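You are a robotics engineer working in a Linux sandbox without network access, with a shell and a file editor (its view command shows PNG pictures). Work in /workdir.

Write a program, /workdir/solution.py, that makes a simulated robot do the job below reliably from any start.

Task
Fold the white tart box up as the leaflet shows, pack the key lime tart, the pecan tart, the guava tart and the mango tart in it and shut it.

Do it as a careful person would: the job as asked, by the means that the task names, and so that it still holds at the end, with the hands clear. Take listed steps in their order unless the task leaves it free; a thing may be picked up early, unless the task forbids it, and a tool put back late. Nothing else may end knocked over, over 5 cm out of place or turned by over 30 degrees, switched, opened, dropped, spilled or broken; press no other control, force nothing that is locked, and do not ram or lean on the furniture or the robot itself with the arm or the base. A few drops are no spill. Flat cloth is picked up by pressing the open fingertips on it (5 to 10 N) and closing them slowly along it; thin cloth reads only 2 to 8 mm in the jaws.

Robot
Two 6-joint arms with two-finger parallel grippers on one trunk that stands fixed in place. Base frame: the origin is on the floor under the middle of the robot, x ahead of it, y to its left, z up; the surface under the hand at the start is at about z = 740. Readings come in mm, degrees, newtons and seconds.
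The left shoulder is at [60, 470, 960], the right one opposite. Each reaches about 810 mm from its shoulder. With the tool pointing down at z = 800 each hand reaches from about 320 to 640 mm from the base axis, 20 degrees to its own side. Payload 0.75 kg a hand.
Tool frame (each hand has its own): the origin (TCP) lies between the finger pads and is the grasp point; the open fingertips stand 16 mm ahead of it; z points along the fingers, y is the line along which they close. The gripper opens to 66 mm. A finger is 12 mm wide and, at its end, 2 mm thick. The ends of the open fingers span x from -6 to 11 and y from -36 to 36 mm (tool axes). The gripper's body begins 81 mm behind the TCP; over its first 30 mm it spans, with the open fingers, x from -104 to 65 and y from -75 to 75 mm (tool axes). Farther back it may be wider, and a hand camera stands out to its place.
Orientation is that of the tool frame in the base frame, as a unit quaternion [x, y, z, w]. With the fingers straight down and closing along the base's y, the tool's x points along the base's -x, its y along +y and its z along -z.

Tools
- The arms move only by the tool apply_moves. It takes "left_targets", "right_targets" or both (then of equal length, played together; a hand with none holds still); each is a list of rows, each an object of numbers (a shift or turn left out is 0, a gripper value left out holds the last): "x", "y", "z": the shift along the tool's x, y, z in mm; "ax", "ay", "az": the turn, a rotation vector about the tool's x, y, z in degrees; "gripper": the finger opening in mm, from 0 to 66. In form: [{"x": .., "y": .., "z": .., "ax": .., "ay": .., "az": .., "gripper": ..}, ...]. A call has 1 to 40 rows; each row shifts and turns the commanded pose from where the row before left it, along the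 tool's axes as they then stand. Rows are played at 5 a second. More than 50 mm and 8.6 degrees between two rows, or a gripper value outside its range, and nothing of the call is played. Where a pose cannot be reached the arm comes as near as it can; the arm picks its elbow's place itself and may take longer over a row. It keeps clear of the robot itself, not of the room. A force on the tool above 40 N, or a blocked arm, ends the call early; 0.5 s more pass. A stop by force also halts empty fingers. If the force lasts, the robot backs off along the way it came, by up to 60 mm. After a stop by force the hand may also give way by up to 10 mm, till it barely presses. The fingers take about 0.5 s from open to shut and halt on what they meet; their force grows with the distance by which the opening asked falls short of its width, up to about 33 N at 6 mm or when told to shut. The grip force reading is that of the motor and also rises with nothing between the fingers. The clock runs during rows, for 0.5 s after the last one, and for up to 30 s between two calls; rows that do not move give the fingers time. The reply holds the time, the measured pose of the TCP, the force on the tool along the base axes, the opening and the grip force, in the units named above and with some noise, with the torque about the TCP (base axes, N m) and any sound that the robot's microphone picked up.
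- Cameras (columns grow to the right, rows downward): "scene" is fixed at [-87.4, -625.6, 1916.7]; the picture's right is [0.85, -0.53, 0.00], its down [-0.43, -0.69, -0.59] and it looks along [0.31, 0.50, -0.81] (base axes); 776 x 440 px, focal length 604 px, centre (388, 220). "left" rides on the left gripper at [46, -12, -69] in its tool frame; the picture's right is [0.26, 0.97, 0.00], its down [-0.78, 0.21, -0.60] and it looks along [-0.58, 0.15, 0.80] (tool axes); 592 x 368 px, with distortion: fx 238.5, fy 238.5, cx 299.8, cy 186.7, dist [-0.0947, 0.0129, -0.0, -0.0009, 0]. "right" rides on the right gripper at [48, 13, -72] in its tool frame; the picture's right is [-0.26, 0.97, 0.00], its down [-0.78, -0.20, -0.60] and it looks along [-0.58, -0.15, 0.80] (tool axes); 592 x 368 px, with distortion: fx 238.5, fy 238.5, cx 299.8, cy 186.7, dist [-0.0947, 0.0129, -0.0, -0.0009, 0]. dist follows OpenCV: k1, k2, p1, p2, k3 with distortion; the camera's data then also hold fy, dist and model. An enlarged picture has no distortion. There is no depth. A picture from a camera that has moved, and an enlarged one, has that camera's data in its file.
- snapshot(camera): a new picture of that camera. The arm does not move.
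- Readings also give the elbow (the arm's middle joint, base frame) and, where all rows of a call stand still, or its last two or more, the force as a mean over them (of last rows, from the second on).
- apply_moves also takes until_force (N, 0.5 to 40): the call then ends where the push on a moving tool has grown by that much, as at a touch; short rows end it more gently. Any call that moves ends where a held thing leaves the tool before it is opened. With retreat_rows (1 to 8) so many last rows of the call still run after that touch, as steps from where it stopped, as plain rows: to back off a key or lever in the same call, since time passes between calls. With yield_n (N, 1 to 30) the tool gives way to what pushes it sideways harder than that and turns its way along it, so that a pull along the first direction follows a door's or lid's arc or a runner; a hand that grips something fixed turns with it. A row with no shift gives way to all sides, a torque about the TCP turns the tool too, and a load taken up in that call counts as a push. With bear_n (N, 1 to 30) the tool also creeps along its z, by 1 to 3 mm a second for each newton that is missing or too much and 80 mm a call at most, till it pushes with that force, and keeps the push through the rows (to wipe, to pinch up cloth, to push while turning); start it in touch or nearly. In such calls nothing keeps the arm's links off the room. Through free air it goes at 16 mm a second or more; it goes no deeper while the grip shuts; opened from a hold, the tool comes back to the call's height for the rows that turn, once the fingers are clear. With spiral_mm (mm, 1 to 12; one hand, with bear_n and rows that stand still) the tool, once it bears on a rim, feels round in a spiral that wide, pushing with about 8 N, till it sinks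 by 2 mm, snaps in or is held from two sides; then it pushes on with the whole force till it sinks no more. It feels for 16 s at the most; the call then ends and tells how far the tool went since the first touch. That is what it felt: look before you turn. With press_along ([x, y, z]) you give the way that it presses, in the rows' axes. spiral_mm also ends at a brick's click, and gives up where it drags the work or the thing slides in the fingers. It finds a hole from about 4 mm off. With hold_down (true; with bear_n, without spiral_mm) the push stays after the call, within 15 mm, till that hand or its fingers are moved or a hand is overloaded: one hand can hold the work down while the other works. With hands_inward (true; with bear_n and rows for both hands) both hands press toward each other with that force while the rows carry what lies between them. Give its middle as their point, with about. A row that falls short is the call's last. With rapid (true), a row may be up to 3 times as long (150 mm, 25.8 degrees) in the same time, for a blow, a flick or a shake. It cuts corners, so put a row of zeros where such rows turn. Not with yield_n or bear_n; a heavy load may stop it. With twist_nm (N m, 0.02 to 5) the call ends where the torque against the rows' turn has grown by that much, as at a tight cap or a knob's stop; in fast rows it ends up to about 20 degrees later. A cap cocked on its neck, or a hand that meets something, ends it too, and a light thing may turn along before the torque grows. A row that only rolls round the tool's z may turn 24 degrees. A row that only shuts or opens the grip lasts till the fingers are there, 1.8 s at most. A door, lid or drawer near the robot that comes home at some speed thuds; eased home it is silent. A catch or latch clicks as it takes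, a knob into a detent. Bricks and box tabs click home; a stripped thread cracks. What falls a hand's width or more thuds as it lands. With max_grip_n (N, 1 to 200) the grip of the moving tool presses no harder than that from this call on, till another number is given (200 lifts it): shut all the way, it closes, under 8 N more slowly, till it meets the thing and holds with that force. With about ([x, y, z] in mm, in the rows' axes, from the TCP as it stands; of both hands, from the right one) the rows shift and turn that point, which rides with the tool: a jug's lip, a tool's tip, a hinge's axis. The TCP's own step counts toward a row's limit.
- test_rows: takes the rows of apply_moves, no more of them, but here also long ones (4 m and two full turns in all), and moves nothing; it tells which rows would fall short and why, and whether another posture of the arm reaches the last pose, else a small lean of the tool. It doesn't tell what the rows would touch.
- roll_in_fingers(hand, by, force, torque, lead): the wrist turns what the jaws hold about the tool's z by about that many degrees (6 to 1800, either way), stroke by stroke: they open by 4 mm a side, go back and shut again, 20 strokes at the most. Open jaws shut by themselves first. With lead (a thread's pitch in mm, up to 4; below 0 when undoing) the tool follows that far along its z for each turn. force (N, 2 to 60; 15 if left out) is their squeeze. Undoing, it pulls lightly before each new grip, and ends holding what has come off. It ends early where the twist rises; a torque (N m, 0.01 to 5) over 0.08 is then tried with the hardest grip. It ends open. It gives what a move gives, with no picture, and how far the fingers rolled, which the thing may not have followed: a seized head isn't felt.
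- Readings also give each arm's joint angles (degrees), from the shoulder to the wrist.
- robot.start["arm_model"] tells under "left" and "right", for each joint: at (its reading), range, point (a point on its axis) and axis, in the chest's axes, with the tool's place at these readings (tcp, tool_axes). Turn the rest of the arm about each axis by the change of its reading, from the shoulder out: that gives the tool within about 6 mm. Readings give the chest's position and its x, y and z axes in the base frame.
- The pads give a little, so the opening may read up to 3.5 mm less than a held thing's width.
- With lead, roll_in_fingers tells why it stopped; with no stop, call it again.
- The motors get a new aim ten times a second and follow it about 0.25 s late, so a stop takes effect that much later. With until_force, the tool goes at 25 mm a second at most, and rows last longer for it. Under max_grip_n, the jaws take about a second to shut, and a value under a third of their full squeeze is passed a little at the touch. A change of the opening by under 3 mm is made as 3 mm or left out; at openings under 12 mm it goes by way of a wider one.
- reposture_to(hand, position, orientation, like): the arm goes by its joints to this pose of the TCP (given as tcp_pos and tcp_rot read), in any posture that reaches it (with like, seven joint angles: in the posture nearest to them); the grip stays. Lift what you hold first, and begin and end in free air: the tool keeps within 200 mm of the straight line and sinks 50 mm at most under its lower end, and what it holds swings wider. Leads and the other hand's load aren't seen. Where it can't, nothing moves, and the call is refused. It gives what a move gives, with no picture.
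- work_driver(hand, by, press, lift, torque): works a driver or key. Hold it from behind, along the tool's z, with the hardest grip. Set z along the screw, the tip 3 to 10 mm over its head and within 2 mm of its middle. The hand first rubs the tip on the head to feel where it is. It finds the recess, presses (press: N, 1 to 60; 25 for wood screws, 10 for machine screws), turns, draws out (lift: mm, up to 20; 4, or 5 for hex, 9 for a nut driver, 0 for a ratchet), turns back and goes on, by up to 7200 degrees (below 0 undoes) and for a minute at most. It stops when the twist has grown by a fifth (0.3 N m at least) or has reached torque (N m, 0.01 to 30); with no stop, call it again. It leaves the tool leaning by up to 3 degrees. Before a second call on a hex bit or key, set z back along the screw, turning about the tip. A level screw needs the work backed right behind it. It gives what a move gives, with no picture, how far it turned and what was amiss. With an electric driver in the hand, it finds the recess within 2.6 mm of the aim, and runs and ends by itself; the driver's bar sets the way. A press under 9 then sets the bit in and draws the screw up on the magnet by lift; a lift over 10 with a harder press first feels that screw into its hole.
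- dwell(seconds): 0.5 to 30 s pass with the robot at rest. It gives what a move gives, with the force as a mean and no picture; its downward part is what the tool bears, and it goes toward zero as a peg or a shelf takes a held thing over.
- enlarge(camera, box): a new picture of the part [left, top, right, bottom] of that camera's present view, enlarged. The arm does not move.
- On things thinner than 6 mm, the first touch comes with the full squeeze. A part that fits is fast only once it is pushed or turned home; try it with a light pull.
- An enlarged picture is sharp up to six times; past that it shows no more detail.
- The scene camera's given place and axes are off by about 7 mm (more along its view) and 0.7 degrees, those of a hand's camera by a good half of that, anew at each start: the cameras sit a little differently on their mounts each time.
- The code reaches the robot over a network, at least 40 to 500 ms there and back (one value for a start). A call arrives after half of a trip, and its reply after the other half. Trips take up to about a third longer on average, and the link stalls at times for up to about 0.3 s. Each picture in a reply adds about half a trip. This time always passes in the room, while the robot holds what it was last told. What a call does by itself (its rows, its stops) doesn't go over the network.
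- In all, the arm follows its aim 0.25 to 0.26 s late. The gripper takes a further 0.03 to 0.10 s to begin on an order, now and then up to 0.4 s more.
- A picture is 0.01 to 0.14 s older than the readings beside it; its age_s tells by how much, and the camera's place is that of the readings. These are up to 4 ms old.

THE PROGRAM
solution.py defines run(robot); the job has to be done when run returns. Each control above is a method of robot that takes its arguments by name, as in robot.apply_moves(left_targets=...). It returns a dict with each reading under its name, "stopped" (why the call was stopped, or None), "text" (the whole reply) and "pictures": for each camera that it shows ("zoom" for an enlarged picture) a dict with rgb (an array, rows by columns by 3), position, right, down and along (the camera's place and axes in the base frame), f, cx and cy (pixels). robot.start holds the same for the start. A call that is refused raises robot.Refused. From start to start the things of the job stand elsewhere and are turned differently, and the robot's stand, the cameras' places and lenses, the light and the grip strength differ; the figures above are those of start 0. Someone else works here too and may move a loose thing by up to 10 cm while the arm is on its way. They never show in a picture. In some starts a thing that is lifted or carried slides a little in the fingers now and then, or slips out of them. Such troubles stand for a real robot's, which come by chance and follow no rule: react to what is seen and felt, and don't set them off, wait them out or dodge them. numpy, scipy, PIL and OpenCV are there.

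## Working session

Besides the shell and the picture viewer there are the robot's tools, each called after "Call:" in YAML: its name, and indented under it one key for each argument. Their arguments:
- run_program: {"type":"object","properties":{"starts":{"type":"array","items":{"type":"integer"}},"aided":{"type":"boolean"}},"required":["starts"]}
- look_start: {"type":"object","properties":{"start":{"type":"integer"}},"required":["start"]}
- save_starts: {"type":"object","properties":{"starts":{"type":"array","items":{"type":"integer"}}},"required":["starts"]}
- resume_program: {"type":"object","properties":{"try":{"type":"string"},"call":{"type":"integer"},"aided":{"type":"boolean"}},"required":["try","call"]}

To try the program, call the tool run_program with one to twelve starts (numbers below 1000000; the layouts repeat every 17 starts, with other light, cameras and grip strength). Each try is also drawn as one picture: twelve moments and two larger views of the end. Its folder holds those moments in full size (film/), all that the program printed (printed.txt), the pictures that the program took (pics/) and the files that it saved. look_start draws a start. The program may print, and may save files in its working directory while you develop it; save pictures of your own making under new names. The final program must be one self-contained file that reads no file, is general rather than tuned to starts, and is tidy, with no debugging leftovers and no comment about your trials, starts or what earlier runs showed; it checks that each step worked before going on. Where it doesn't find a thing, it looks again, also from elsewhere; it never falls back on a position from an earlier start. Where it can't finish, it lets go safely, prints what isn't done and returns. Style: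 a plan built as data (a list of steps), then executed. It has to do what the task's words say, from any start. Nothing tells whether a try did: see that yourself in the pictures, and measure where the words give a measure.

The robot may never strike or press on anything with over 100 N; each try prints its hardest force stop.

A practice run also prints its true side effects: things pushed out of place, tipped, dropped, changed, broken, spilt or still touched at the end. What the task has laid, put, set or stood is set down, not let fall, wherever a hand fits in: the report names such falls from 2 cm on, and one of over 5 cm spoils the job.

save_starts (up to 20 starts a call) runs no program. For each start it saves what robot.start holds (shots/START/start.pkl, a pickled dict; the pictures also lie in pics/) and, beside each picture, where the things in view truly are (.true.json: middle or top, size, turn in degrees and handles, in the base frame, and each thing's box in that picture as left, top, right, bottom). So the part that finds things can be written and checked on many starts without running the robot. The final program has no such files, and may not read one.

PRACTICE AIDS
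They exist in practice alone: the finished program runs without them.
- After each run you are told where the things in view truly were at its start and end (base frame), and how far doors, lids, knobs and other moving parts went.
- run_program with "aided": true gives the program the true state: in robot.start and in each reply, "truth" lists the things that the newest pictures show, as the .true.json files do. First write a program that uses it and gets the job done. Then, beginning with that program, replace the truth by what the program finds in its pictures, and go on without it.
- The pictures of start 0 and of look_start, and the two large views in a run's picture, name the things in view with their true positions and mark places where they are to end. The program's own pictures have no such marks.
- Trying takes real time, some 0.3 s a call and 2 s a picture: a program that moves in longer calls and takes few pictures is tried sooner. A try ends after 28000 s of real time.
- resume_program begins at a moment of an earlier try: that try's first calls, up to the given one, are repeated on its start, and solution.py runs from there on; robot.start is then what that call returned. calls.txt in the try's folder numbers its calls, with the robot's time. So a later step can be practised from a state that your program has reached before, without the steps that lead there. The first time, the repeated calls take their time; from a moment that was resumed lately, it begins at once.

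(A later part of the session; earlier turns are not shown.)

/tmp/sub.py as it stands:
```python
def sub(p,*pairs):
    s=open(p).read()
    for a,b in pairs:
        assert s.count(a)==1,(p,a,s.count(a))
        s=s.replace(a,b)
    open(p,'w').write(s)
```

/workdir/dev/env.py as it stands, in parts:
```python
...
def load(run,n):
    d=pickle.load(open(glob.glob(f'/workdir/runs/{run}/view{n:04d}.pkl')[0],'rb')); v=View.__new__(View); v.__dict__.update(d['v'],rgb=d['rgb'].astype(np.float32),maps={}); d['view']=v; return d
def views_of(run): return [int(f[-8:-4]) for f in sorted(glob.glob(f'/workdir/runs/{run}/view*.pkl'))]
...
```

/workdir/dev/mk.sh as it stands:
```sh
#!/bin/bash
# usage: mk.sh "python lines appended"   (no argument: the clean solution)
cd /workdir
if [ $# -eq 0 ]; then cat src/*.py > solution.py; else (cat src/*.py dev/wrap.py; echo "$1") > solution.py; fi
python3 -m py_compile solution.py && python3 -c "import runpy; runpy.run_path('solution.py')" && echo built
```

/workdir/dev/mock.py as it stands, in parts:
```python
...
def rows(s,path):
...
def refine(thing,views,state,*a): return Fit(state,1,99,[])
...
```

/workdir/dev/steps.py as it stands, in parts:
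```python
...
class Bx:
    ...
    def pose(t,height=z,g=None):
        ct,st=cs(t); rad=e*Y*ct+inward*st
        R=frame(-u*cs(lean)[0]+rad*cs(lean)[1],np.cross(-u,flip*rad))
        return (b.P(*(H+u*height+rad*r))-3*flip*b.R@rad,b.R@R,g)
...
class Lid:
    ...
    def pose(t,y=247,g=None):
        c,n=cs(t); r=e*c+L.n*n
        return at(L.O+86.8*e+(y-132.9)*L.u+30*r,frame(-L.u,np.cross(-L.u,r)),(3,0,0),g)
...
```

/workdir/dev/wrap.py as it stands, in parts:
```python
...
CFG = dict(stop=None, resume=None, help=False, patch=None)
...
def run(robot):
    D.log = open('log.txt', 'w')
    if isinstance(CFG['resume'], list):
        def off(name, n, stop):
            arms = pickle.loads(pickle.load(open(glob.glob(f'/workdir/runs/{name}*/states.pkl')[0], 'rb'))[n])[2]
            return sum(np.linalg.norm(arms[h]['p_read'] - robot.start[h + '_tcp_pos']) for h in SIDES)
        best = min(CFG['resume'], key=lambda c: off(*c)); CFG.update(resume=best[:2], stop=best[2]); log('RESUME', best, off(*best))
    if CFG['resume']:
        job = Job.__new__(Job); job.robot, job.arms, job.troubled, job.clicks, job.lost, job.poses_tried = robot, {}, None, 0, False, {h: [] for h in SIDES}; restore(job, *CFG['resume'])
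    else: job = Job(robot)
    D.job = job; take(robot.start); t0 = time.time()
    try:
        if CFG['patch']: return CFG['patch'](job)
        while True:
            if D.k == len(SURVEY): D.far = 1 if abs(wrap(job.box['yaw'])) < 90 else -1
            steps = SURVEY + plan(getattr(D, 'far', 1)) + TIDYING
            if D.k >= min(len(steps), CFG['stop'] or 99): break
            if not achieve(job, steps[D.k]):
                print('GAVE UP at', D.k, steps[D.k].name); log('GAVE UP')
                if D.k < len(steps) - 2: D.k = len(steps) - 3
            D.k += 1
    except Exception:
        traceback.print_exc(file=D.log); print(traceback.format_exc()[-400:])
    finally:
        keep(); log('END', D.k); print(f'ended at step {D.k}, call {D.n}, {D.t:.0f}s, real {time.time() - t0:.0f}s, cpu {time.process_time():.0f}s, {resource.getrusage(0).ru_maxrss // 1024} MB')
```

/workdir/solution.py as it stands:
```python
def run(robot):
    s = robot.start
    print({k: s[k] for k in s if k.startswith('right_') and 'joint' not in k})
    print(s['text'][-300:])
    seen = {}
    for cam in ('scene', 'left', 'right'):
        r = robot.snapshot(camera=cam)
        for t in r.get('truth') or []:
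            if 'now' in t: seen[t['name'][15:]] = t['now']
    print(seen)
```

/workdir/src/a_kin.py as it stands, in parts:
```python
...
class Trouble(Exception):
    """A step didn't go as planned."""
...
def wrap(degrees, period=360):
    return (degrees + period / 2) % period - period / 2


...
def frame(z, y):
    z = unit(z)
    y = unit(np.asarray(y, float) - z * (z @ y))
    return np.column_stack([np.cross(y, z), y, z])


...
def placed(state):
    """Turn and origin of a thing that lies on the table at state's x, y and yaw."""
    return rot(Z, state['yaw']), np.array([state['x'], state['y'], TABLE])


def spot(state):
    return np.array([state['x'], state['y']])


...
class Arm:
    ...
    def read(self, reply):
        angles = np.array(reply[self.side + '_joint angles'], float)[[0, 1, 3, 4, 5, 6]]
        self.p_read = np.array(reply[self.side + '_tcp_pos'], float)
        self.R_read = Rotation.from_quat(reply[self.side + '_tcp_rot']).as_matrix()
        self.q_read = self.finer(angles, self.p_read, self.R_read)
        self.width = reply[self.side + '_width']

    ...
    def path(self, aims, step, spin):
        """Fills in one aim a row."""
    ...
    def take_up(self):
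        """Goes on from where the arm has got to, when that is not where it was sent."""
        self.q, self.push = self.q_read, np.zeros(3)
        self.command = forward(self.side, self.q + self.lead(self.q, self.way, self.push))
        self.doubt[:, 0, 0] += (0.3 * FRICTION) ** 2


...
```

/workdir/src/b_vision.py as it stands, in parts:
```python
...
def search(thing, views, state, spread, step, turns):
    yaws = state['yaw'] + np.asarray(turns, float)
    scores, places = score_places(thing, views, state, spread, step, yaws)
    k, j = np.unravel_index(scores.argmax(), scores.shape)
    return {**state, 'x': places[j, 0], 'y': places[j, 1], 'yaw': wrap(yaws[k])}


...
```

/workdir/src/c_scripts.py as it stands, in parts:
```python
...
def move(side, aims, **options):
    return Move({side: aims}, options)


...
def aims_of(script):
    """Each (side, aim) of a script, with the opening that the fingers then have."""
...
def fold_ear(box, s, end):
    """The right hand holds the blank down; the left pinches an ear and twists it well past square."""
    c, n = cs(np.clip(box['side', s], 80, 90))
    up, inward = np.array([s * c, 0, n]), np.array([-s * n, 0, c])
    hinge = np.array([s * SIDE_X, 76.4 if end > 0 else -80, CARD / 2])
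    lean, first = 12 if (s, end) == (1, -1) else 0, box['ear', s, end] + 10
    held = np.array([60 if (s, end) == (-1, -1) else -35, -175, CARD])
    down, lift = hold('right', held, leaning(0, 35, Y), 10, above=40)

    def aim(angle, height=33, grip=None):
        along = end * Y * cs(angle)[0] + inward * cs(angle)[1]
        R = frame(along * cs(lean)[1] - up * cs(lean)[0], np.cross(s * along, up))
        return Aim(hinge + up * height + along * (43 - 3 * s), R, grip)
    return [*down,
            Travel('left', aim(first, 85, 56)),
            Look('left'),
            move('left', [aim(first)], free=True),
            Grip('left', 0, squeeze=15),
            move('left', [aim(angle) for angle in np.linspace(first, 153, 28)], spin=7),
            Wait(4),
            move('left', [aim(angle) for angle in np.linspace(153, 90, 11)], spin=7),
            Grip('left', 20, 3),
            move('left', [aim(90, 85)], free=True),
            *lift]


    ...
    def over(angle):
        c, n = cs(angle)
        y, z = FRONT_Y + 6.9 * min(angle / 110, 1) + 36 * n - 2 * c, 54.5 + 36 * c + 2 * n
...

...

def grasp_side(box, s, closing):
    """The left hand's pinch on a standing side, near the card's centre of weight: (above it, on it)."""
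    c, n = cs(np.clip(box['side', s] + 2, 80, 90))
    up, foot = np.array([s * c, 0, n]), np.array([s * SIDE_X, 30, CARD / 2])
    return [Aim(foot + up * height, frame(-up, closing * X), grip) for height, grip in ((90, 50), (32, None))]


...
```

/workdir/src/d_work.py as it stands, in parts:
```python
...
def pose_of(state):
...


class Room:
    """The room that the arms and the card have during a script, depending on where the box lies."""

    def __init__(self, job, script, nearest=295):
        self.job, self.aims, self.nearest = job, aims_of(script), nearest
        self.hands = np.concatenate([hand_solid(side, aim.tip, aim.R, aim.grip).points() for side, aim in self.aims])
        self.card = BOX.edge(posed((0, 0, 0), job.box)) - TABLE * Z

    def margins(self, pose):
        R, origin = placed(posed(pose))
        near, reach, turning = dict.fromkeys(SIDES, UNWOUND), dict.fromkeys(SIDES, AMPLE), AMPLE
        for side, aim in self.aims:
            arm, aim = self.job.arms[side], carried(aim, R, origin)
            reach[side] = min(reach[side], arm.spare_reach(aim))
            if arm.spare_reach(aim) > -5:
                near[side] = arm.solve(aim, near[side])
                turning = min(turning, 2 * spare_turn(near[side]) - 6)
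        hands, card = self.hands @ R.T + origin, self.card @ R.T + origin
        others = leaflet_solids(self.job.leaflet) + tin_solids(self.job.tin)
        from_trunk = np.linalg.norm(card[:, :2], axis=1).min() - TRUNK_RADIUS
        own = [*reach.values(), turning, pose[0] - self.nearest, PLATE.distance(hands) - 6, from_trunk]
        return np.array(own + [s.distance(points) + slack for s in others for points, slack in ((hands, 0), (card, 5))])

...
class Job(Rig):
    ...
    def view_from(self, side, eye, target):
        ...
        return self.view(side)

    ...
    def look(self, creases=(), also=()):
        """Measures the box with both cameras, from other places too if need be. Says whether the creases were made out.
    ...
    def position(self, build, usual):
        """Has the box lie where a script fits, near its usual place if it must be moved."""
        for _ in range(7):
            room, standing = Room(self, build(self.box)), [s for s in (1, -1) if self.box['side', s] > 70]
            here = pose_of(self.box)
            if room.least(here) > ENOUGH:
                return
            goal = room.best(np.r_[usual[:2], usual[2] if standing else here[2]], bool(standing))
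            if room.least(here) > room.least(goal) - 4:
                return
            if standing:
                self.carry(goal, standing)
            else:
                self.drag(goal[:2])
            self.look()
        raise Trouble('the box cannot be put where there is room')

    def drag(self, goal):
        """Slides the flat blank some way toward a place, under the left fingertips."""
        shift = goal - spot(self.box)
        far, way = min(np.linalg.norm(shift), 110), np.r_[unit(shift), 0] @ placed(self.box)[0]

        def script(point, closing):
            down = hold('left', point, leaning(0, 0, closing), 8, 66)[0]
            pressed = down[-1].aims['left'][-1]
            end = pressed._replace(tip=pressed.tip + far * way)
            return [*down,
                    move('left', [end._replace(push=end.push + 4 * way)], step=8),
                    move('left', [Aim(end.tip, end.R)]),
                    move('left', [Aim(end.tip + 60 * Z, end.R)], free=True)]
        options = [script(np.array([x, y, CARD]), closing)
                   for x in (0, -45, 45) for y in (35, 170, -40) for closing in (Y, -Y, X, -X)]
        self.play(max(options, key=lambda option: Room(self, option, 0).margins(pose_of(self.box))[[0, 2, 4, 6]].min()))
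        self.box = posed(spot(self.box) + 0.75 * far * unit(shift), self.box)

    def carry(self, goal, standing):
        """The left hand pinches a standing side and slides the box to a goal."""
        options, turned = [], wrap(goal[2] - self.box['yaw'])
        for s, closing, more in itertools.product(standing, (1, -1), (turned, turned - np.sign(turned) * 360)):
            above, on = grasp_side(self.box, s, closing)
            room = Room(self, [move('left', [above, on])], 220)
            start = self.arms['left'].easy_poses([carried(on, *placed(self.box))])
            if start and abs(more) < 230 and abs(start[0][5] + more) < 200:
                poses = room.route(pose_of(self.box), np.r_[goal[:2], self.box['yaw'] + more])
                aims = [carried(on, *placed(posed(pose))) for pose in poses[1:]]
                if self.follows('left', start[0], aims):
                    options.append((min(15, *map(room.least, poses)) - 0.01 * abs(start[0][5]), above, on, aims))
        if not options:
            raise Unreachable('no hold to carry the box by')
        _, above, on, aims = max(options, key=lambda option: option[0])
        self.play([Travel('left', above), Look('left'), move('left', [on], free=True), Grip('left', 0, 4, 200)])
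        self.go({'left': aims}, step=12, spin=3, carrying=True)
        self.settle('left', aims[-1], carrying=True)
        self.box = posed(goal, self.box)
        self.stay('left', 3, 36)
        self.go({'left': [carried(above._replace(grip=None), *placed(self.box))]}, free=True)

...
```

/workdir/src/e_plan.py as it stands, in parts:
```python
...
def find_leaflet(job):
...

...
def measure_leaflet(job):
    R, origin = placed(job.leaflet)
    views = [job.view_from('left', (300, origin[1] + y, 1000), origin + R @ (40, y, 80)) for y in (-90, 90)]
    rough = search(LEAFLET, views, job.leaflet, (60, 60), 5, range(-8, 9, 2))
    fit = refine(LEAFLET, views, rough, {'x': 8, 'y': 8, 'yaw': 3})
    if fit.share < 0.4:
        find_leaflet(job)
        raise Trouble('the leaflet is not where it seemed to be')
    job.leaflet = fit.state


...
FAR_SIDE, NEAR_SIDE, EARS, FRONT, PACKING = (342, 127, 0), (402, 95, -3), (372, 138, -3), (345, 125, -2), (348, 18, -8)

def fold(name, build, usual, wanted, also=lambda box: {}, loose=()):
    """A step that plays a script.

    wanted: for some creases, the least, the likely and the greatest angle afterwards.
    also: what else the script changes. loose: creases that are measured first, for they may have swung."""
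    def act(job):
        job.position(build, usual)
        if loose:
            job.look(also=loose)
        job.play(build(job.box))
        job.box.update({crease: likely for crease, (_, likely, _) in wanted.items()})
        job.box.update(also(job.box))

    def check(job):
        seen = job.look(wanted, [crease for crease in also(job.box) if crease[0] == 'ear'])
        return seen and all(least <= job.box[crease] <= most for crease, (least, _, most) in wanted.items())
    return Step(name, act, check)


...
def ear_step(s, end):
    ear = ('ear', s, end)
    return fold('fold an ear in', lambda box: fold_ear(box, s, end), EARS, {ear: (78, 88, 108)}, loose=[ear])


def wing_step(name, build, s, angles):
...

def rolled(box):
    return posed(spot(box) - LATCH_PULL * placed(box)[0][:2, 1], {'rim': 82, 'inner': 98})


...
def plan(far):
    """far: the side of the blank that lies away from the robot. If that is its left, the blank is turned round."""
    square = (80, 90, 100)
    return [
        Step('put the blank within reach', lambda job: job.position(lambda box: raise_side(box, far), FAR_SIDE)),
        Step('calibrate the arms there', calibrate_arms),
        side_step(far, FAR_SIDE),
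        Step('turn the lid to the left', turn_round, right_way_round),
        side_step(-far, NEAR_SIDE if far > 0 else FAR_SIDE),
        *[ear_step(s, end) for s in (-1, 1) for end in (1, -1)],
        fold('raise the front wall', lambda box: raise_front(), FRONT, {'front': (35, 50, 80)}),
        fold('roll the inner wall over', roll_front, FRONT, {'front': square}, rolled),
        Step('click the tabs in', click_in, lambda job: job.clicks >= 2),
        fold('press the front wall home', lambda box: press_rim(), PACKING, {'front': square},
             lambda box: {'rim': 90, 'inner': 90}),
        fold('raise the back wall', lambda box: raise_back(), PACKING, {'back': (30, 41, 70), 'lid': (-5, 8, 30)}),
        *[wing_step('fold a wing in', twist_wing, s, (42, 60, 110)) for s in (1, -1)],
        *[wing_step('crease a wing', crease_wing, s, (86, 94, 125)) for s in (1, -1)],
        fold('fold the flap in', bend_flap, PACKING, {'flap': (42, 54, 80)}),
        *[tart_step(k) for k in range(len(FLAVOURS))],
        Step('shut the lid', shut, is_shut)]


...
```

```bash
cd /workdir; cat > dev/sides.py <<'E'
exec(open('/workdir/dev/env.py').read())
for run in sorted(glob.glob(f'/workdir/runs/{sys.argv[1]}*')):
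    run=os.path.basename(run); rows=[]; last=None; cur={}
    for n in views_of(run):
        d=pickle.load(open(f'/workdir/runs/{run}/view{n:04d}.pkl','rb'))
        if d['step'] in ('raise a side','turn the lid to the left','fold an ear in','raise the front wall','roll the inner wall over'):
            for s in (-1,1):
                if ('side',s) in d['true']: cur[s]=d['true']['side',s]
            t=(round(cur.get(-1,0)),round(cur.get(1,0)))
            tag={'raise a side':'S','turn the lid to the left':'T','fold an ear in':'E','raise the front wall':'F','roll the inner wall over':'R'}[d['step']]
            if (t,tag)!=last and any(t): rows.append(f"{tag}{t[0]}/{t[1]}")
            last=(t,tag)
    print(run[4:],' '.join(rows))
E
python3 dev/sides.py 078; python3 dev/sides.py 083; python3 dev/sides.py 077;  python3 dev/sides.py 076; python3 dev/sides.py 075
```

```text
start211 S0/92 S0/90 S92/90 E92/90 E89/90 E90/90 E89/90 E86/90 E86/89 F86/89 F86/90 R86/90
start213 S0/91 S0/90 S91/90 E91/90 E89/90 E88/90 E88/89 E90/89 E90/87 F90/87 R90/87 R90/88 R90/90
start214 S0/92 S0/90 S92/90 E92/90 E90/90 E87/90 E88/90 E88/89 F88/89 F88/88 R88/88 R88/90 R90/90
start215 S0/92 S0/90 E92/90 E90/90 E88/90 E87/90 E87/89 E87/88 F87/88 F87/87 R87/87 R90/90
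start216 S0/91 S0/89 S92/89 E92/89 E91/89 E90/89 E86/89 E87/89 E87/88 F87/88 R87/88 R90/90
start219 S92/0 T92/0 S89/0 S89/92 E89/92 E89/89 E90/89 E89/89 E89/88 E89/89 E89/88 F89/88 R89/88 R90/90
start224 S0/91 S0/89 S91/89 E91/89 E90/89 E90/88 F90/88 R90/88 R90/89 R90/90
start229 S92/0 T92/0 S89/0 S89/92 E89/92 E89/89 E91/89 E90/89 E86/89 E87/89 E87/88 F87/88 R87/88 R87/89 R90/90
start236 S92/0 T92/0 S90/0 S90/91 E90/91 E90/90 E91/90 E89/90 E85/90 E85/89 E85/90 E85/89 F85/89 R85/89 R85/90 R90/90
start253 S92/0 T92/0 S89/0 S89/92 E89/92 E89/90 E90/90 E89/90 E89/89 E89/90 F89/90 R89/90 R90/90
start7002 S92/0 T92/0 S90/0 S90/93 E90/93 E90/89 E86/89 E82/89 E82/87 F82/87 R82/87 R90/90
start200 S0/1 S0/92 S0/90 S92/90 E92/90 E90/90 E89/89 E84/89 E86/89 E86/90 F86/90 R86/90 R90/90
start201 S0/92 S0/89 S92/89 E92/89 E90/89 E89/89 E89/88 F89/88 F89/89 R89/89 R89/90
start202 S92/0 T92/0 S90/0 S90/92 E90/92 E90/90 E90/89 E90/90 E90/89 F90/89 R90/89 R90/90
start203 S0/92 S0/89 S92/89 E92/89 E89/89 E89/88 E89/86 F89/86 F89/88 F89/87 R89/87 R89/90
start204 S0/91 S0/90 S92/90 E92/90 E89/90 E87/90 E89/90 E89/88 F89/88 F89/90 F89/89 R89/89 R90/90
start205 S0/91 S0/89 E0/89 E92/89 E91/89 E89/89 E86/89 F86/89 F86/90 R86/90 R90/90
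start206 S0/92 S0/89 S92/89 E92/89 E90/89 E87/89 E90/89 E90/87 F90/87 R90/87 R90/88 R90/90
start207 S0/92 S0/90 S92/90 E92/90 E90/90 E89/90 E89/89 E90/89 F90/89 R90/89 R90/90
start208 S0/92 S0/89 S93/89 E93/89 E91/89 E88/89 E88/88 F88/88 F88/90 R88/90 R90/90
start209 S0/92 S0/90 S91/90 E91/90 E90/90 E89/90 E90/90 E90/89 F90/89 F90/90 R90/90
start210 S0/92 S0/90 S92/90 E92/90 E90/90 E90/89 E86/89 E87/89 E87/87 F87/87 R87/87 R87/88 R90/90
start212 S92/0 T92/0 S89/0 S89/92 E89/92 E89/90 E88/90 E84/90 E84/89 E84/90 E84/87 F84/87 R84/87 R90/90
start103 S0/92 S0/89 E0/89 E92/89 E88/89 E87/89 E83/89 E83/88 F83/88 F83/89 R83/89 R83/90 R90/90
start104 S0/91 S0/90 S92/90 E92/90 E91/90 E86/90 E86/89 E87/89 F87/89 R87/89 R90/90
start106 S0/92 S0/89 S92/89 E92/89 E91/89 E91/90 E90/90 E90/89 F90/89 R90/89 R90/90
start110 S92/0 T92/0 S90/0 S90/92 E90/92 E90/90 E91/90 E90/90 E87/90 E88/90 E88/89 F88/89 R88/89 R88/90 R90/90
start113 S0/92 S0/89 S93/89 E93/89 E90/89 E89/89 E86/89 E86/90 F86/90 R86/90 R90/90
start116 S0/92 S0/89 S92/89 E92/89 E90/89 E89/89 E88/89 E88/88 F88/88 R88/88 R88/90 R90/90
start119 S0/92 S0/89 S92/89 E92/89 E91/89 E89/89 E89/88 E88/88 E88/87 F88/87 R88/87 R88/88 R88/90
start122 S0/92 S0/90 S92/90 E92/90 E91/90 E90/90 E90/89 F90/89 R90/89 R90/90
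start126 S0/92 S0/90 S92/90 E92/90 E90/90 E89/90 E85/90 E85/89 E85/88 F85/88 F85/89 R85/89 R85/90
start132 S0/92 S0/89 S92/89 E92/89 E89/89 E86/89 E86/88 F86/88 R86/88 R90/90
start134 S92/0 T92/0 S88/0 S88/92 E88/92 E88/89 E89/89 E90/89 E89/89 E89/90 F89/90 R89/90 R90/90
start103 S0/92 S0/90
start104 S0/92 S0/89 S92/89 E92/89 E90/89 E87/89 E87/88 E88/88 E88/86 F88/86 R88/86 R88/87 R90/90
start106 S0/92 S0/89 S91/89 E91/89 E90/89
start107 S0/92 S0/90 S92/90 E92/90 E90/90 E89/90 E89/89 E89/88 F89/88 F89/89 R89/89 R89/90
start108 S0/93 S0/89 S93/89 E93/89 E89/89 E90/89 E90/88 F90/88 R90/88 R90/90
start110 S93/0 T93/0 S90/0 S90/93 E90/93 E90/90 E89/90 E85/90 E86/90 E86/89 F86/89 R86/89 R86/90 R90/90
start111 S0/93 S0/89 S92/89 E92/89 E89/89 E87/89 E87/88 E88/88 E88/86 F88/86 R88/86 R88/88 R90/90
start112 S0/93 S0/89 S92/89 E92/89 E89/89 E87/89 E88/89 F88/89 F88/88 R88/88 R88/90 R90/90
start113 S0/92 S0/89 S93/89 E93/89 E90/89 E86/89 E86/90 E86/88 F86/88 R86/88 R90/90
start114 S0/92 S0/90 S93/89 E93/89 E89/89 E86/89 E86/88 E86/87 E86/86 E86/84 E86/85 E86/86 F86/86 R86/86 R90/90
start116 S0/93 S0/89 S93/89 E93/89 E90/89 E89/89 E89/87 F89/87 F89/89 F89/88 R89/88 R89/90 R90/90
start118 S0/93 S0/90 S93/90 E93/90 E90/90 E90/89 F90/89 F90/90 R90/90
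```

```bash
cd /workdir; cat > /tmp/tt.py <<'E'
exec(open('/workdir/dev/env.py').read())
for run in ['083_start7002','078_start219','078_start236','078_start253','078_start211','078_start215']:
    print(run); last=None
    for n in views_of(run):
        d=pickle.load(open(f'/workdir/runs/{run}/view{n:04d}.pkl','rb')); T=d['T']
        t=T.get('small baking tin')
        if not t or d['step'] not in ('move the tin out of the way','pack the key lime tart','calibrate the arms'): continue
        R=rot(Z,t['yaw'])[:2,:2]
        s=' '.join(f"{k[:4]} {((np.array(v['centre'][:2])-t['centre'][:2])@R).round()}" for k,v in sorted(T.items()) if k.endswith(' tart'))
        if s!=last and len(s)>40: print('  ',n,d['step'][:10],t['centre'],t['yaw'],s)
        last=s
E
python3 /tmp/tt.py; sed -n 60,75p runs/083_start7002/log.txt | cut -c1-200; grep -h "fit(" runs/07[5-8]_start*/log.txt | grep -o "side[+-]=+[0-9.]*" | sort -t= -k2 -n | tail -5
```

```text
083_start7002
   18 calibrate  [351.0, -193.0, 744.0] 126.0 guav [-42.  41.] key  [-42. -40.] mang [41. 41.] peca [ 41. -41.]
   20 calibrate  [351.0, -193.0, 744.0] 126.0 guav [-42.  41.] mang [41. 41.] peca [ 41. -41.]
   31 move the t [351.0, -193.0, 744.0] 126.0 guav [-42.  41.] key  [-42. -40.] mang [41. 41.] peca [ 41. -41.]
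   43 move the t [483.0, -295.0, 744.0] 92.0 guav [-43.  41.] key  [-40. -36.] mang [29. 59.] peca [ 44. -14.]
078_start219
   7 calibrate  [351.0, -193.0, 744.0] 126.0 guav [-42.  41.] key  [-42. -40.] mang [41. 41.] peca [ 41. -41.]
   41 move the t [483.0, -300.0, 744.0] 91.0 guav [-37.  35.] key  [-33. -25.] mang [43. 41.] peca [ 47. -10.]
078_start236
   5 calibrate  [351.0, -193.0, 744.0] 126.0 guav [-42.  41.] key  [-42. -40.] mang [41. 41.] peca [ 41. -41.]
   43 move the t [485.0, -298.0, 744.0] 92.0 guav [-42.  40.] key  [-35. -32.] mang [34. 60.] peca [50. -5.]
078_start253
   18 calibrate  [351.0, -193.0, 744.0] 126.0 guav [-42.  41.] key  [-42. -40.] mang [41. 41.] peca [ 41. -41.]
   43 move the t [486.0, -293.0, 744.0] 91.0 guav [-44.  40.] key  [-39. -33.] mang [30. 58.] peca [44. -6.]
078_start211
   16 calibrate  [394.0, -148.0, 744.0] 96.0 guav [-41.  41.] key  [-41. -41.] mang [42. 41.] peca [ 41. -42.]
   43 move the t [397.0, -202.0, 744.0] 90.0 guav [-40.  40.] key  [-40. -37.] mang [44. 36.] peca [ 44. -32.]
   470 pack the k [396.0, -202.0, 744.0] 90.0 guav [-40.  39.] key  [103. 101.] mang [44. 35.] peca [ 44. -33.]
078_start215
   19 calibrate  [464.0, -158.0, 744.0] -62.0 guav [-41.  41.] key  [-41. -41.] mang [41. 41.] peca [ 41. -41.]
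   44 move the t [464.0, -194.0, 744.0] -88.0 guav [-43.  32.] key  [-38. -46.] mang [42. 37.] peca [ 43. -41.]
   465 pack the k [464.0, -194.0, 744.0] -88.0 guav [-43.  32.] key  [-102. -171.] mang [42. 37.] peca [ 43. -41.]
#29 t=88    go L [-33.  -86.5 299. ] e=[-0.9 -3.  -1. ] w=66.1 | x=334 y=290 yaw=-155
#30 t=94    go R [172.5 525.9 236.4] e=[-0.6 -1.3 -2.3] w=66.1 | x=334 y=290 yaw=-155
#31 t=94   refine tin right 0.97/74 [ 354.9 -193.1   35.8] moved [ 0.9  0.9 -0.2] ([351.0, -193.0], 126.0)
#32 t=102    go R [163.6 527.6  77.6] e=[-1.8 -1.8  2.6] w=26.0 | x=334 y=290 yaw=-155
#33 t=102   refine tin right 0.97/29 [ 354.9 -193.5   35.7] moved [-0.1 -0.4 -0.1] ([351.0, -193.0], 126.0)
#34 t=104    go R [165.7 529.5  29.8] e=[-0.2 -0.3  1.8] w=26.0 | x=334 y=290 yaw=-155
#35 t=105    go R [167.  529.3  27.5] e=[ 1.1 -0.5 -0.5] w=26.0 | x=334 y=290 yaw=-155
#36 t=106    go R [165.5 529.3  29.1] e=[-0.4 -0.4  1.1] w=26.0 | x=334 y=290 yaw=-155
#37 t=108    go R [165.2 530.4   3.8] e=[-0.7  0.6 -0.2] w=26.0 | x=334 y=290 yaw=-155
#38 t=110    go R [164.9 530.5   3.9] e=[-1.   0.8 -0.1] w=2.5 | x=334 y=290 yaw=-155
#39 t=116    go R [137.9 675.6   3.9] e=[-1.  -3.  -0.1] w=2.8 | x=334 y=290 yaw=-155
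#40 t=117    go R [138.5 678.6   3.7] e=[-0.5 -0.  -0.3] w=21.6 | x=334 y=290 yaw=-155
#41 t=119    go R [139.5 679.6  67. ] e=[ 0.5  1.  -3. ] w=25.5 | x=334 y=290 yaw=-155
#42 t=120    go R [119.  643.5 132. ] e=[-0.7  2.9 -2.2] w=65.5 | x=334 y=290 yaw=-155
#43 t=120   refine tin right 0.93/50 [ 488.4 -294.5    1.6] moved [-1.6 -0.5  1.6] ([483.0, -295.0], 92.0)
#43 t=120   -> ok 
side+=+5.4
side+=+5.6
side+=+6.1
side-=+3.0
side-=+4.4
```

```bash
cd /workdir; sed -n '/^class Arm/,/^class Rig/p' src/a_kin.py
```

```text
class Arm:
    """One arm. It tracks its commanded pose and leads it ahead of the wanted one against weight, friction and load."""

    def __init__(self, side, start):
        self.side = side
        self.shoulder = MIRROR @ SHOULDER if side == 'left' else SHOULDER
        self.errors = np.zeros(17)  # joint offsets, the arm's shift, its camera's shift and turn, the arm's tilt
        self.read(start)
        camera = start['pictures'][side]
        self.mount = self.R_read.T @ (camera['position'] - self.p_read), self.R_read.T @ camera_axes(camera)
        self.q, self.push = self.q_read, np.zeros(3)
        self.way, self.friction = np.array([0, 0.35, 0, 0, 0, 0]), FRICTION.copy()
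        self.doubt = np.array([np.diag([f * f, f * f / 9]) for f in FRICTION])
        self.command = forward(side, self.q + self.lead(self.q, self.way, self.push))

    def read(self, reply):
        angles = np.array(reply[self.side + '_joint angles'], float)[[0, 1, 3, 4, 5, 6]]
        self.p_read = np.array(reply[self.side + '_tcp_pos'], float)
        self.R_read = Rotation.from_quat(reply[self.side + '_tcp_rot']).as_matrix()
        self.q_read = self.finer(angles, self.p_read, self.R_read)
        self.width = reply[self.side + '_width']

    def finer(self, q, p, R):
        """The joint angles that go with a pose, which is read more finely than they are."""
        try:
            fine = inverse(self.side, p, R, q)
        except Unreachable:
            return q
        return fine if np.abs(fine - q).max() < 1 else q

    def seat(self, errors):
        """The turn and shift that take the arm from where it is said to be mounted to where it is."""
        tilt = turn((errors[15], errors[16], 0))
        return tilt, self.shoulder + errors[6:9] - tilt @ self.shoulder

    def tip(self, q=None, errors=None):
        e = self.errors if errors is None else errors
        (p, R), (tilt, shift) = forward(self.side, (self.q if q is None else q) + e[:6]), self.seat(e)
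        return tilt @ (p + TIP * R[:, 2]) + shift, tilt @ R

    def camera(self, q, errors=None):
        e = self.errors if errors is None else errors
        (tip, R), (place, axes) = self.tip(q, e), self.mount
        return tip + R @ (place + axes @ e[9:12] - TIP * Z), R @ turn(e[12:15]) @ axes

    def solve(self, aim, near=UNWOUND):
        offsets, (tilt, shift) = self.errors[:6], self.seat(self.errors)
        p = (aim.tip - TIP * aim.R[:, 2] - shift) @ tilt
        return inverse(self.side, p, tilt.T @ aim.R, near + offsets) - offsets

    def joints(self, aim, near=UNWOUND):
        q = self.solve(aim, near)
        if np.any(q < LIMITS[:, 0] + 2) or np.any(q > LIMITS[:, 1] - 2):
            raise Unreachable(f'a joint of the {self.side} arm would pass its limit')
        return q

    def spare_reach(self, aim):
        far = np.linalg.norm(aim.tip - (TIP + WRIST) * aim.R[:, 2] - self.shoulder - self.errors[6:9])
        return min(REACH - far, far - 150)

    def easy_poses(self, aims):
        """The joint angles of those aims that the arm takes with some way to spare."""
        poses = [self.solve(aim) for aim in aims if self.spare_reach(aim) > 10]
        return [q for q in poses if spare_turn(q) > 10]

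    def solids(self, q=None, width=None):
        q = self.q if q is None else q
        elbow, wrist = links(self.side, q)[3][2:4]
        forearm = solid(frame(wrist - elbow, np.cross(Z, wrist - elbow)), elbow, ((-32, -32, -30), (32, 32, FORE + 30)))
        return [hand_solid(self.side, *self.tip(q), self.width if width is None else width), forearm]

    def lead(self, q, way, push):
        p, R, axes, points = links(self.side, q)
        weight, centres = np.zeros(6), (points[1:3].mean(0), points[2:4].mean(0), points[3] + R[:, 2] * 80)
        for last, mass, centre in zip((2, 4, 6), (0.8, 0.9, 1.), centres):
            weight[:last] += (axes * np.cross(centre - points, -Z * mass * 9.81e-3)).sum(1)[:last]
        friction = self.friction + [0, 0.07 * (weight[1] - 7.3), 0, 0, 0, 0]
        load = np.cross(axes, p + TIP * R[:, 2] - points) @ push / 1000
        return SAG * weight + friction * way + np.degrees(load / STIFFNESS)

    def path(self, aims, step, spin):
        """Fills in one aim a row."""
        (tip, R), push, out = self.tip(), self.push, []
        for aim in aims:
            shift, v, more = aim.tip - tip, rotvec(R.T @ aim.R), aim.push - push
            count = max(1, int(np.ceil(max(np.linalg.norm([shift / step, v / spin, more / 4], axis=1)) - 1e-6)))
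            shares = np.arange(1, count + 1) / count
            out += [Aim(tip + shift * k, R @ turn(v * k), aim.grip, push + more * k) for k in shares]
            tip, R, push = aim.tip, aim.R, aim.push
        return out

    def rows(self, path):
        """The rows of a path, each with the state that it leaves the arm in."""
        q, way, (p, R), out = self.q, self.way, self.command, []
        for aim in path:
            new = self.joints(aim, q)
            q, way = new, np.clip(way + (new - q) / 0.06, -1, 1)
            p1, R1 = forward(self.side, q + self.lead(q, way, aim.push))
            row = dict(zip(('x', 'y', 'z', 'ax', 'ay', 'az'), map(float, np.r_[R.T @ (p1 - p), rotvec(R.T @ R1)])))
            if aim.grip is not None:
                row['gripper'] = float(aim.grip)
            p, R = p1, R1
            out.append((row, (q, way, aim.push, (p, R))))
        return out

    def learn(self):
        """After a move through free air, a Kalman step shares each joint's miss between command and friction."""
        H = np.column_stack([np.ones(6), -self.way])
        self.doubt[:, 0, 0] += (0.15 * FRICTION) ** 2
        spread = np.einsum('jab,jb->ja', self.doubt, H)
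        gain = spread * ((np.abs(self.way) > 0.99) / ((spread * H).sum(1) + (0.1 * FRICTION + 0.04) ** 2))[:, None]
        self.doubt -= gain[:, :, None] * spread[:, None]
        change = gain * np.clip(self.q_read - self.q, -1.5, 1.5)[:, None]
        self.friction = np.clip(self.friction + change[:, 1], 0.3 * FRICTION, 2 * FRICTION)
        self.command = forward(self.side, inverse(self.side, *self.command, self.q) + change[:, 0])

    def reset(self):
        """A stop makes the measured pose the commanded one, and the arm then hangs a little below that."""
        self.push = np.zeros(3)
        self.command = forward(self.side, self.q_read + self.lead(self.q_read, np.zeros(6), self.push))
        self.doubt[:, 0, 0] += (0.3 * FRICTION) ** 2

    def take_up(self):
        """Goes on from where the arm has got to, when that is not where it was sent."""
        self.q, self.push = self.q_read, np.zeros(3)
        self.command = forward(self.side, self.q + self.lead(self.q, self.way, self.push))
        self.doubt[:, 0, 0] += (0.3 * FRICTION) ** 2


class Rig:
```

```bash
cd /workdir; cp -r src /tmp/src_v1; cat /tmp/sub.py; python3 - <<'E'
exec(open('/tmp/sub.py').read())
sub('src/d_work.py',
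('''    """The room that the arms and the card have during a script, depending on where the box lies."""

    def __init__(self, job, script, nearest=295):
        self.job, self.aims, self.nearest = job, aims_of(script), nearest
''','''    """The room that the arms and the card have during a script, depending on where the box lies.

    bounds: the least x and y at which it should lie."""

    def __init__(self, job, script, bounds=(220, -300)):
        self.job, self.aims, self.bounds = job, aims_of(script), bounds
'''),
("turning, pose[0] - self.nearest, PLATE","turning, min(pose[:2] - self.bounds), PLATE"),
('''            room, standing = Room(self, build(self.box)), [s for s in (1, -1) if self.box['side', s] > 70]
            here = pose_of(self.box)
''','''            room, here = Room(self, build(self.box), (295, usual[1] - 120)), pose_of(self.box)
            standing = [s for s in (1, -1) if self.box['side', s] > 70]
'''),
("Room(self, option, 0).margins","Room(self, option).margins"),
("room = Room(self, [move('left', [above, on])], 220)","room = Room(self, [move('left', [above, on])])"),
("above, on = grasp_side(self.box, s, closing)","above, on = grasp_side(s, closing)"),
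)
sub('src/c_scripts.py',
('''def grasp_side(box, s, closing):
    """The left hand's pinch on a standing side, near the card's centre of weight: (above it, on it)."""
    c, n = cs(np.clip(box['side', s] + 2, 80, 90))
    up, foot = np.array([s * c, 0, n]), np.array([s * SIDE_X, 30, CARD / 2])
    return [Aim(foot + up * height, frame(-up, closing * X), grip) for height, grip in ((90, 50), (32, None))]
''','''def grasp_side(s, closing):
    """The left hand's upright pinch on a side, near the card's centre of weight: (above it, on it)."""
    foot = np.array([s * SIDE_X, 30, CARD / 2])
    return [Aim(foot + height * Z, frame(-Z, closing * X), grip) for height, grip in ((90, 50), (32, None))]
'''),
('''    c, n = cs(np.clip(box['side', s], 80, 90))
    up, inward = np.array([s * c, 0, n]), np.array([-s * n, 0, c])
    hinge =''','''    hinge ='''),
('''        along = end * Y * cs(angle)[0] + inward * cs(angle)[1]
        R = frame(along * cs(lean)[1] - up * cs(lean)[0], np.cross(s * along, up))
        return Aim(hinge + up * height + along * (43 - 3 * s), R, grip)
''','''        along = end * Y * cs(angle)[0] - s * X * cs(angle)[1]
        R = frame(along * cs(lean)[1] - Z * cs(lean)[0], np.cross(s * along, Z))
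        return Aim(hinge + height * Z + along * (43 - 3 * s), R, grip)
'''))
sub('src/e_plan.py',
('''    R, origin = placed(job.leaflet)
    views = [job.view_from('left', (300, origin[1] + y, 1000), origin + R @ (40, y, 80)) for y in (-90, 90)]
    rough = search(LEAFLET, views, job.leaflet, (60, 60), 5, range(-8, 9, 2))
    fit = refine(LEAFLET, views, rough, {'x': 8, 'y': 8, 'yaw': 3})
    if fit.share < 0.4:
        find_leaflet(job)
        raise Trouble('the leaflet is not where it seemed to be')
    job.leaflet = fit.state
''','''    """Measures it closely. Its edges may be faint, so a few will do if they lie where it was first seen."""
    R, origin = placed(job.leaflet)
    for x, z in ((300, 1000), (280, 1120), (340, 920)):
        views = [job.view_from('left', (x, origin[1] + y, z), origin + R @ (40, y, 80)) for y in (-90, 90)]
        rough = search(LEAFLET, views, job.leaflet, (60, 60), 5, range(-8, 9, 2))
        fit = refine(LEAFLET, views, rough, {'x': 8, 'y': 8, 'yaw': 3})
        if fit.share > 0.4 or fit.count > 30 and np.linalg.norm(spot(fit.state) - origin[:2]) < 20:
            job.leaflet = fit.state
            return
    find_leaflet(job)
    raise Trouble('the leaflet is not where it seemed to be')
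'''),
('''def fold(name, build, usual, wanted, also=lambda box: {}, loose=()):
    """A step that plays a script.

    wanted: for some creases, the least, the likely and the greatest angle afterwards.
    also: what else the script changes. loose: creases that are measured first, for they may have swung."""
    def act(job):
        job.position(build, usual)
        if loose:
            job.look(also=loose)
''','''def fold(name, build, usual, wanted, also=lambda box: {}, first=lambda job: None):
    """A step that plays a script.

    wanted: for some creases, the least, the likely and the greatest angle afterwards.
    also: what else the script changes. first: what is done just before it."""
    def act(job):
        job.position(build, usual)
        first(job)
'''),
('''    return fold('fold an ear in', lambda box: fold_ear(box, s, end), EARS, {ear: (78, 88, 108)}, loose=[ear])
''','''    return fold('fold an ear in', lambda box: fold_ear(box, s, end), EARS, {ear: (78, 88, 108)},
                first=lambda job: job.look(also=[ear]))
'''),
('''def rolled(box):''','''def stand_sides(job):
    """Pinches upright each side that has sagged, since its ear would keep the inner wall from rolling over."""
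    for s in (1, -1):
        if job.box['side', s] < 87:
            with contextlib.suppress(Unreachable):
                job.carry(pose_of(job.box), [s])
                job.look()


def rolled(box):'''),
("{'front': square}, rolled),","{'front': square}, rolled, stand_sides),"),
)
E
dev/mk.sh "CFG.update()"; python3 - <<'E'
import pickle
print(list(pickle.load(open('/workdir/runs/083_start7002/states.pkl','rb'))))
E
```

```text
def sub(p,*pairs):
    s=open(p).read()
    for a,b in pairs:
        assert s.count(a)==1,(p,a,s.count(a))
        s=s.replace(a,b)
    open(p,'w').write(s)
built
[0, 1, 2, 24, 28, 43, 67, 90, 108, 120, 139, 175, 212, 234, 272, 291, 311]
```

```bash
cd /workdir; python3 - <<'E'
exec(open('/tmp/sub.py').read())
sub('dev/wrap.py',("        if CFG['patch']: return CFG['patch'](job)\n","""        if CFG.get('adopt') is not None:
            for arm in job.arms.values(): arm.read(robot.start); arm.take_up()
            job.box.update(CFG['adopt']); job.look(['front'])
        if CFG['patch']: return CFG['patch'](job)
"""))
E
dev/mk.sh "CFG.update(stop=18,resume=('083_start7002',291),adopt={('side',-1):80})"
```

```text
built
```

Call:
resume_program:
  try: "081_start7002"
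  call: 298
  aided: true

```text
start 7002: the program ran to its end; ended at 880 s after 65 calls; force stops 0; side effects: tb sheet was pushed out of place; picture: runs/086_start7002/film.png
truly, at the start (base frame, mm): white tart box middle [333.0, 292.0, 741.0], turned -155.0 degrees; key lime tart middle [408.0, -203.0, 754.0], turned 126.0 degrees; white tart box inside top [333.0, 290.0, 743.0], turned -155.0 degrees; pecan tart middle [360.0, -136.0, 754.0], turned 151.0 degrees; guava tart middle [342.0, -251.0, 754.0], turned 176.0 degrees; mango tart middle [294.0, -184.0, 754.0], turned -159.0 degrees; small baking tin middle [351.0, -193.0, 744.0], turned 126.0 degrees; white tart box right back ear middle [270.0, 145.0, 741.0], turned to 0.0 degrees (shut 90.0, open 0.0); white tart box right lid wing middle [325.0, 52.0, 741.0], turned to 0.0 degrees (shut 90.0, open 0.0); white tart box back wall middle [378.0, 194.0, 741.0], turned to -0.0 degrees (shut 90.0, open 0.0); white tart box lid middle [421.0, 100.0, 741.0], turned to 0.0 degrees (shut 90.0, open 0.0); white tart box lid flap middle [462.0, 11.0, 741.0], turned to 0.0 degrees (shut 90.0, open 0.0); white tart box right side middle [225.0, 243.0, 741.0], turned to 0.0 degrees (shut 90.0, open 0.0); white tart box left lid wing middle [520.0, 142.0, 741.0], turned to 0.0 degrees (shut 90.0, open 0.0); white tart box left back ear middle [485.0, 244.0, 741.0], turned to 0.0 degrees (shut 90.0, open 0.0); white tart box left side middle [440.0, 341.0, 741.0], turned to 0.0 degrees (shut 90.0, open 0.0)
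truly, at the end (base frame, mm): white tart box middle [319.0, 78.0, 742.0], turned -7.0 degrees; white tart box inside top [319.0, 79.0, 743.0], turned -7.0 degrees; guava tart middle [441.0, -342.0, 754.0], turned 146.0 degrees; mango tart middle [420.0, -275.0, 754.0], turned 169.0 degrees; white tart box wall top middle [309.0, 0.0, 794.0], turned to 91.1 degrees (shut 90.0, open 0.0); white tart box front wall middle [308.0, -4.0, 768.0], turned to 89.5 degrees (shut 90.0, open 0.0); white tart box inner wall middle [309.0, 4.0, 768.0], turned to 88.1 degrees (shut 90.0, open 0.0); white tart box right back ear middle [390.0, 148.0, 768.0], turned to 88.7 degrees (shut 90.0, open 0.0); white tart box left back ear middle [267.0, 163.0, 768.0], turned to 89.2 degrees (shut 90.0, open 0.0); white tart box left front ear middle [247.0, 8.0, 768.0], turned to 89.6 degrees (shut 90.0, open 0.0); white tart box back wall middle [332.0, 185.0, 742.0], turned to -0.2 degrees (shut 90.0, open 0.0); white tart box right side middle [409.0, 66.0, 768.0], turned to 89.9 degrees (shut 90.0, open 0.0); white tart box left side middle [228.0, 89.0, 768.0], turned to 89.9 degrees (shut 90.0, open 0.0); white tart box lid middle [345.0, 287.0, 742.0], turned to 0.1 degrees (shut 90.0, open 0.0); white tart box right lid wing middle [452.0, 277.0, 742.0], turned to 0.2 degrees (shut 90.0, open 0.0); white tart box left lid wing middle [239.0, 304.0, 742.0], turned to 0.2 degrees (shut 90.0, open 0.0)
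truly, parts that move: white tart box right back ear turns from 90 (shut) to 0 (open) degrees: 0 at the start, -71.1 to 153.3 on the way, 88.7 at the end; white tart box right lid wing turns from 90 (shut) to 0 (open) degrees: 0 at the start, 0 to 0.3 on the way, 0.2 at the end; white tart box back wall turns from 90 (shut) to 0 (open) degrees: -0 at the start, -2 to 0.3 on the way, -0.2 at the end; white tart box lid turns from 90 (shut) to 0 (open) degrees: 0 at the start, -0.3 to 0.2 on the way, 0.1 at the end; white tart box lid flap turns from 90 (shut) to 0 (open) degrees: 0 at the start, -0.1 to 0 on the way, -0.1 at the end; white tart box right side turns from 90 (shut) to 0 (open) degrees: 0 at the start, 0 to 159.9 on the way, 89.9 at the end; white tart box left lid wing turns from 90 (shut) to 0 (open) degrees: 0 at the start, 0 to 0.2 on the way, 0.2 at the end; white tart box left back ear turns from 90 (shut) to 0 (open) degrees: 0 at the start, -72.4 to 154.3 on the way, 89.2 at the end
ended at step 18, call 356, 879s, real 161s, cpu 7s, 138 MB
```

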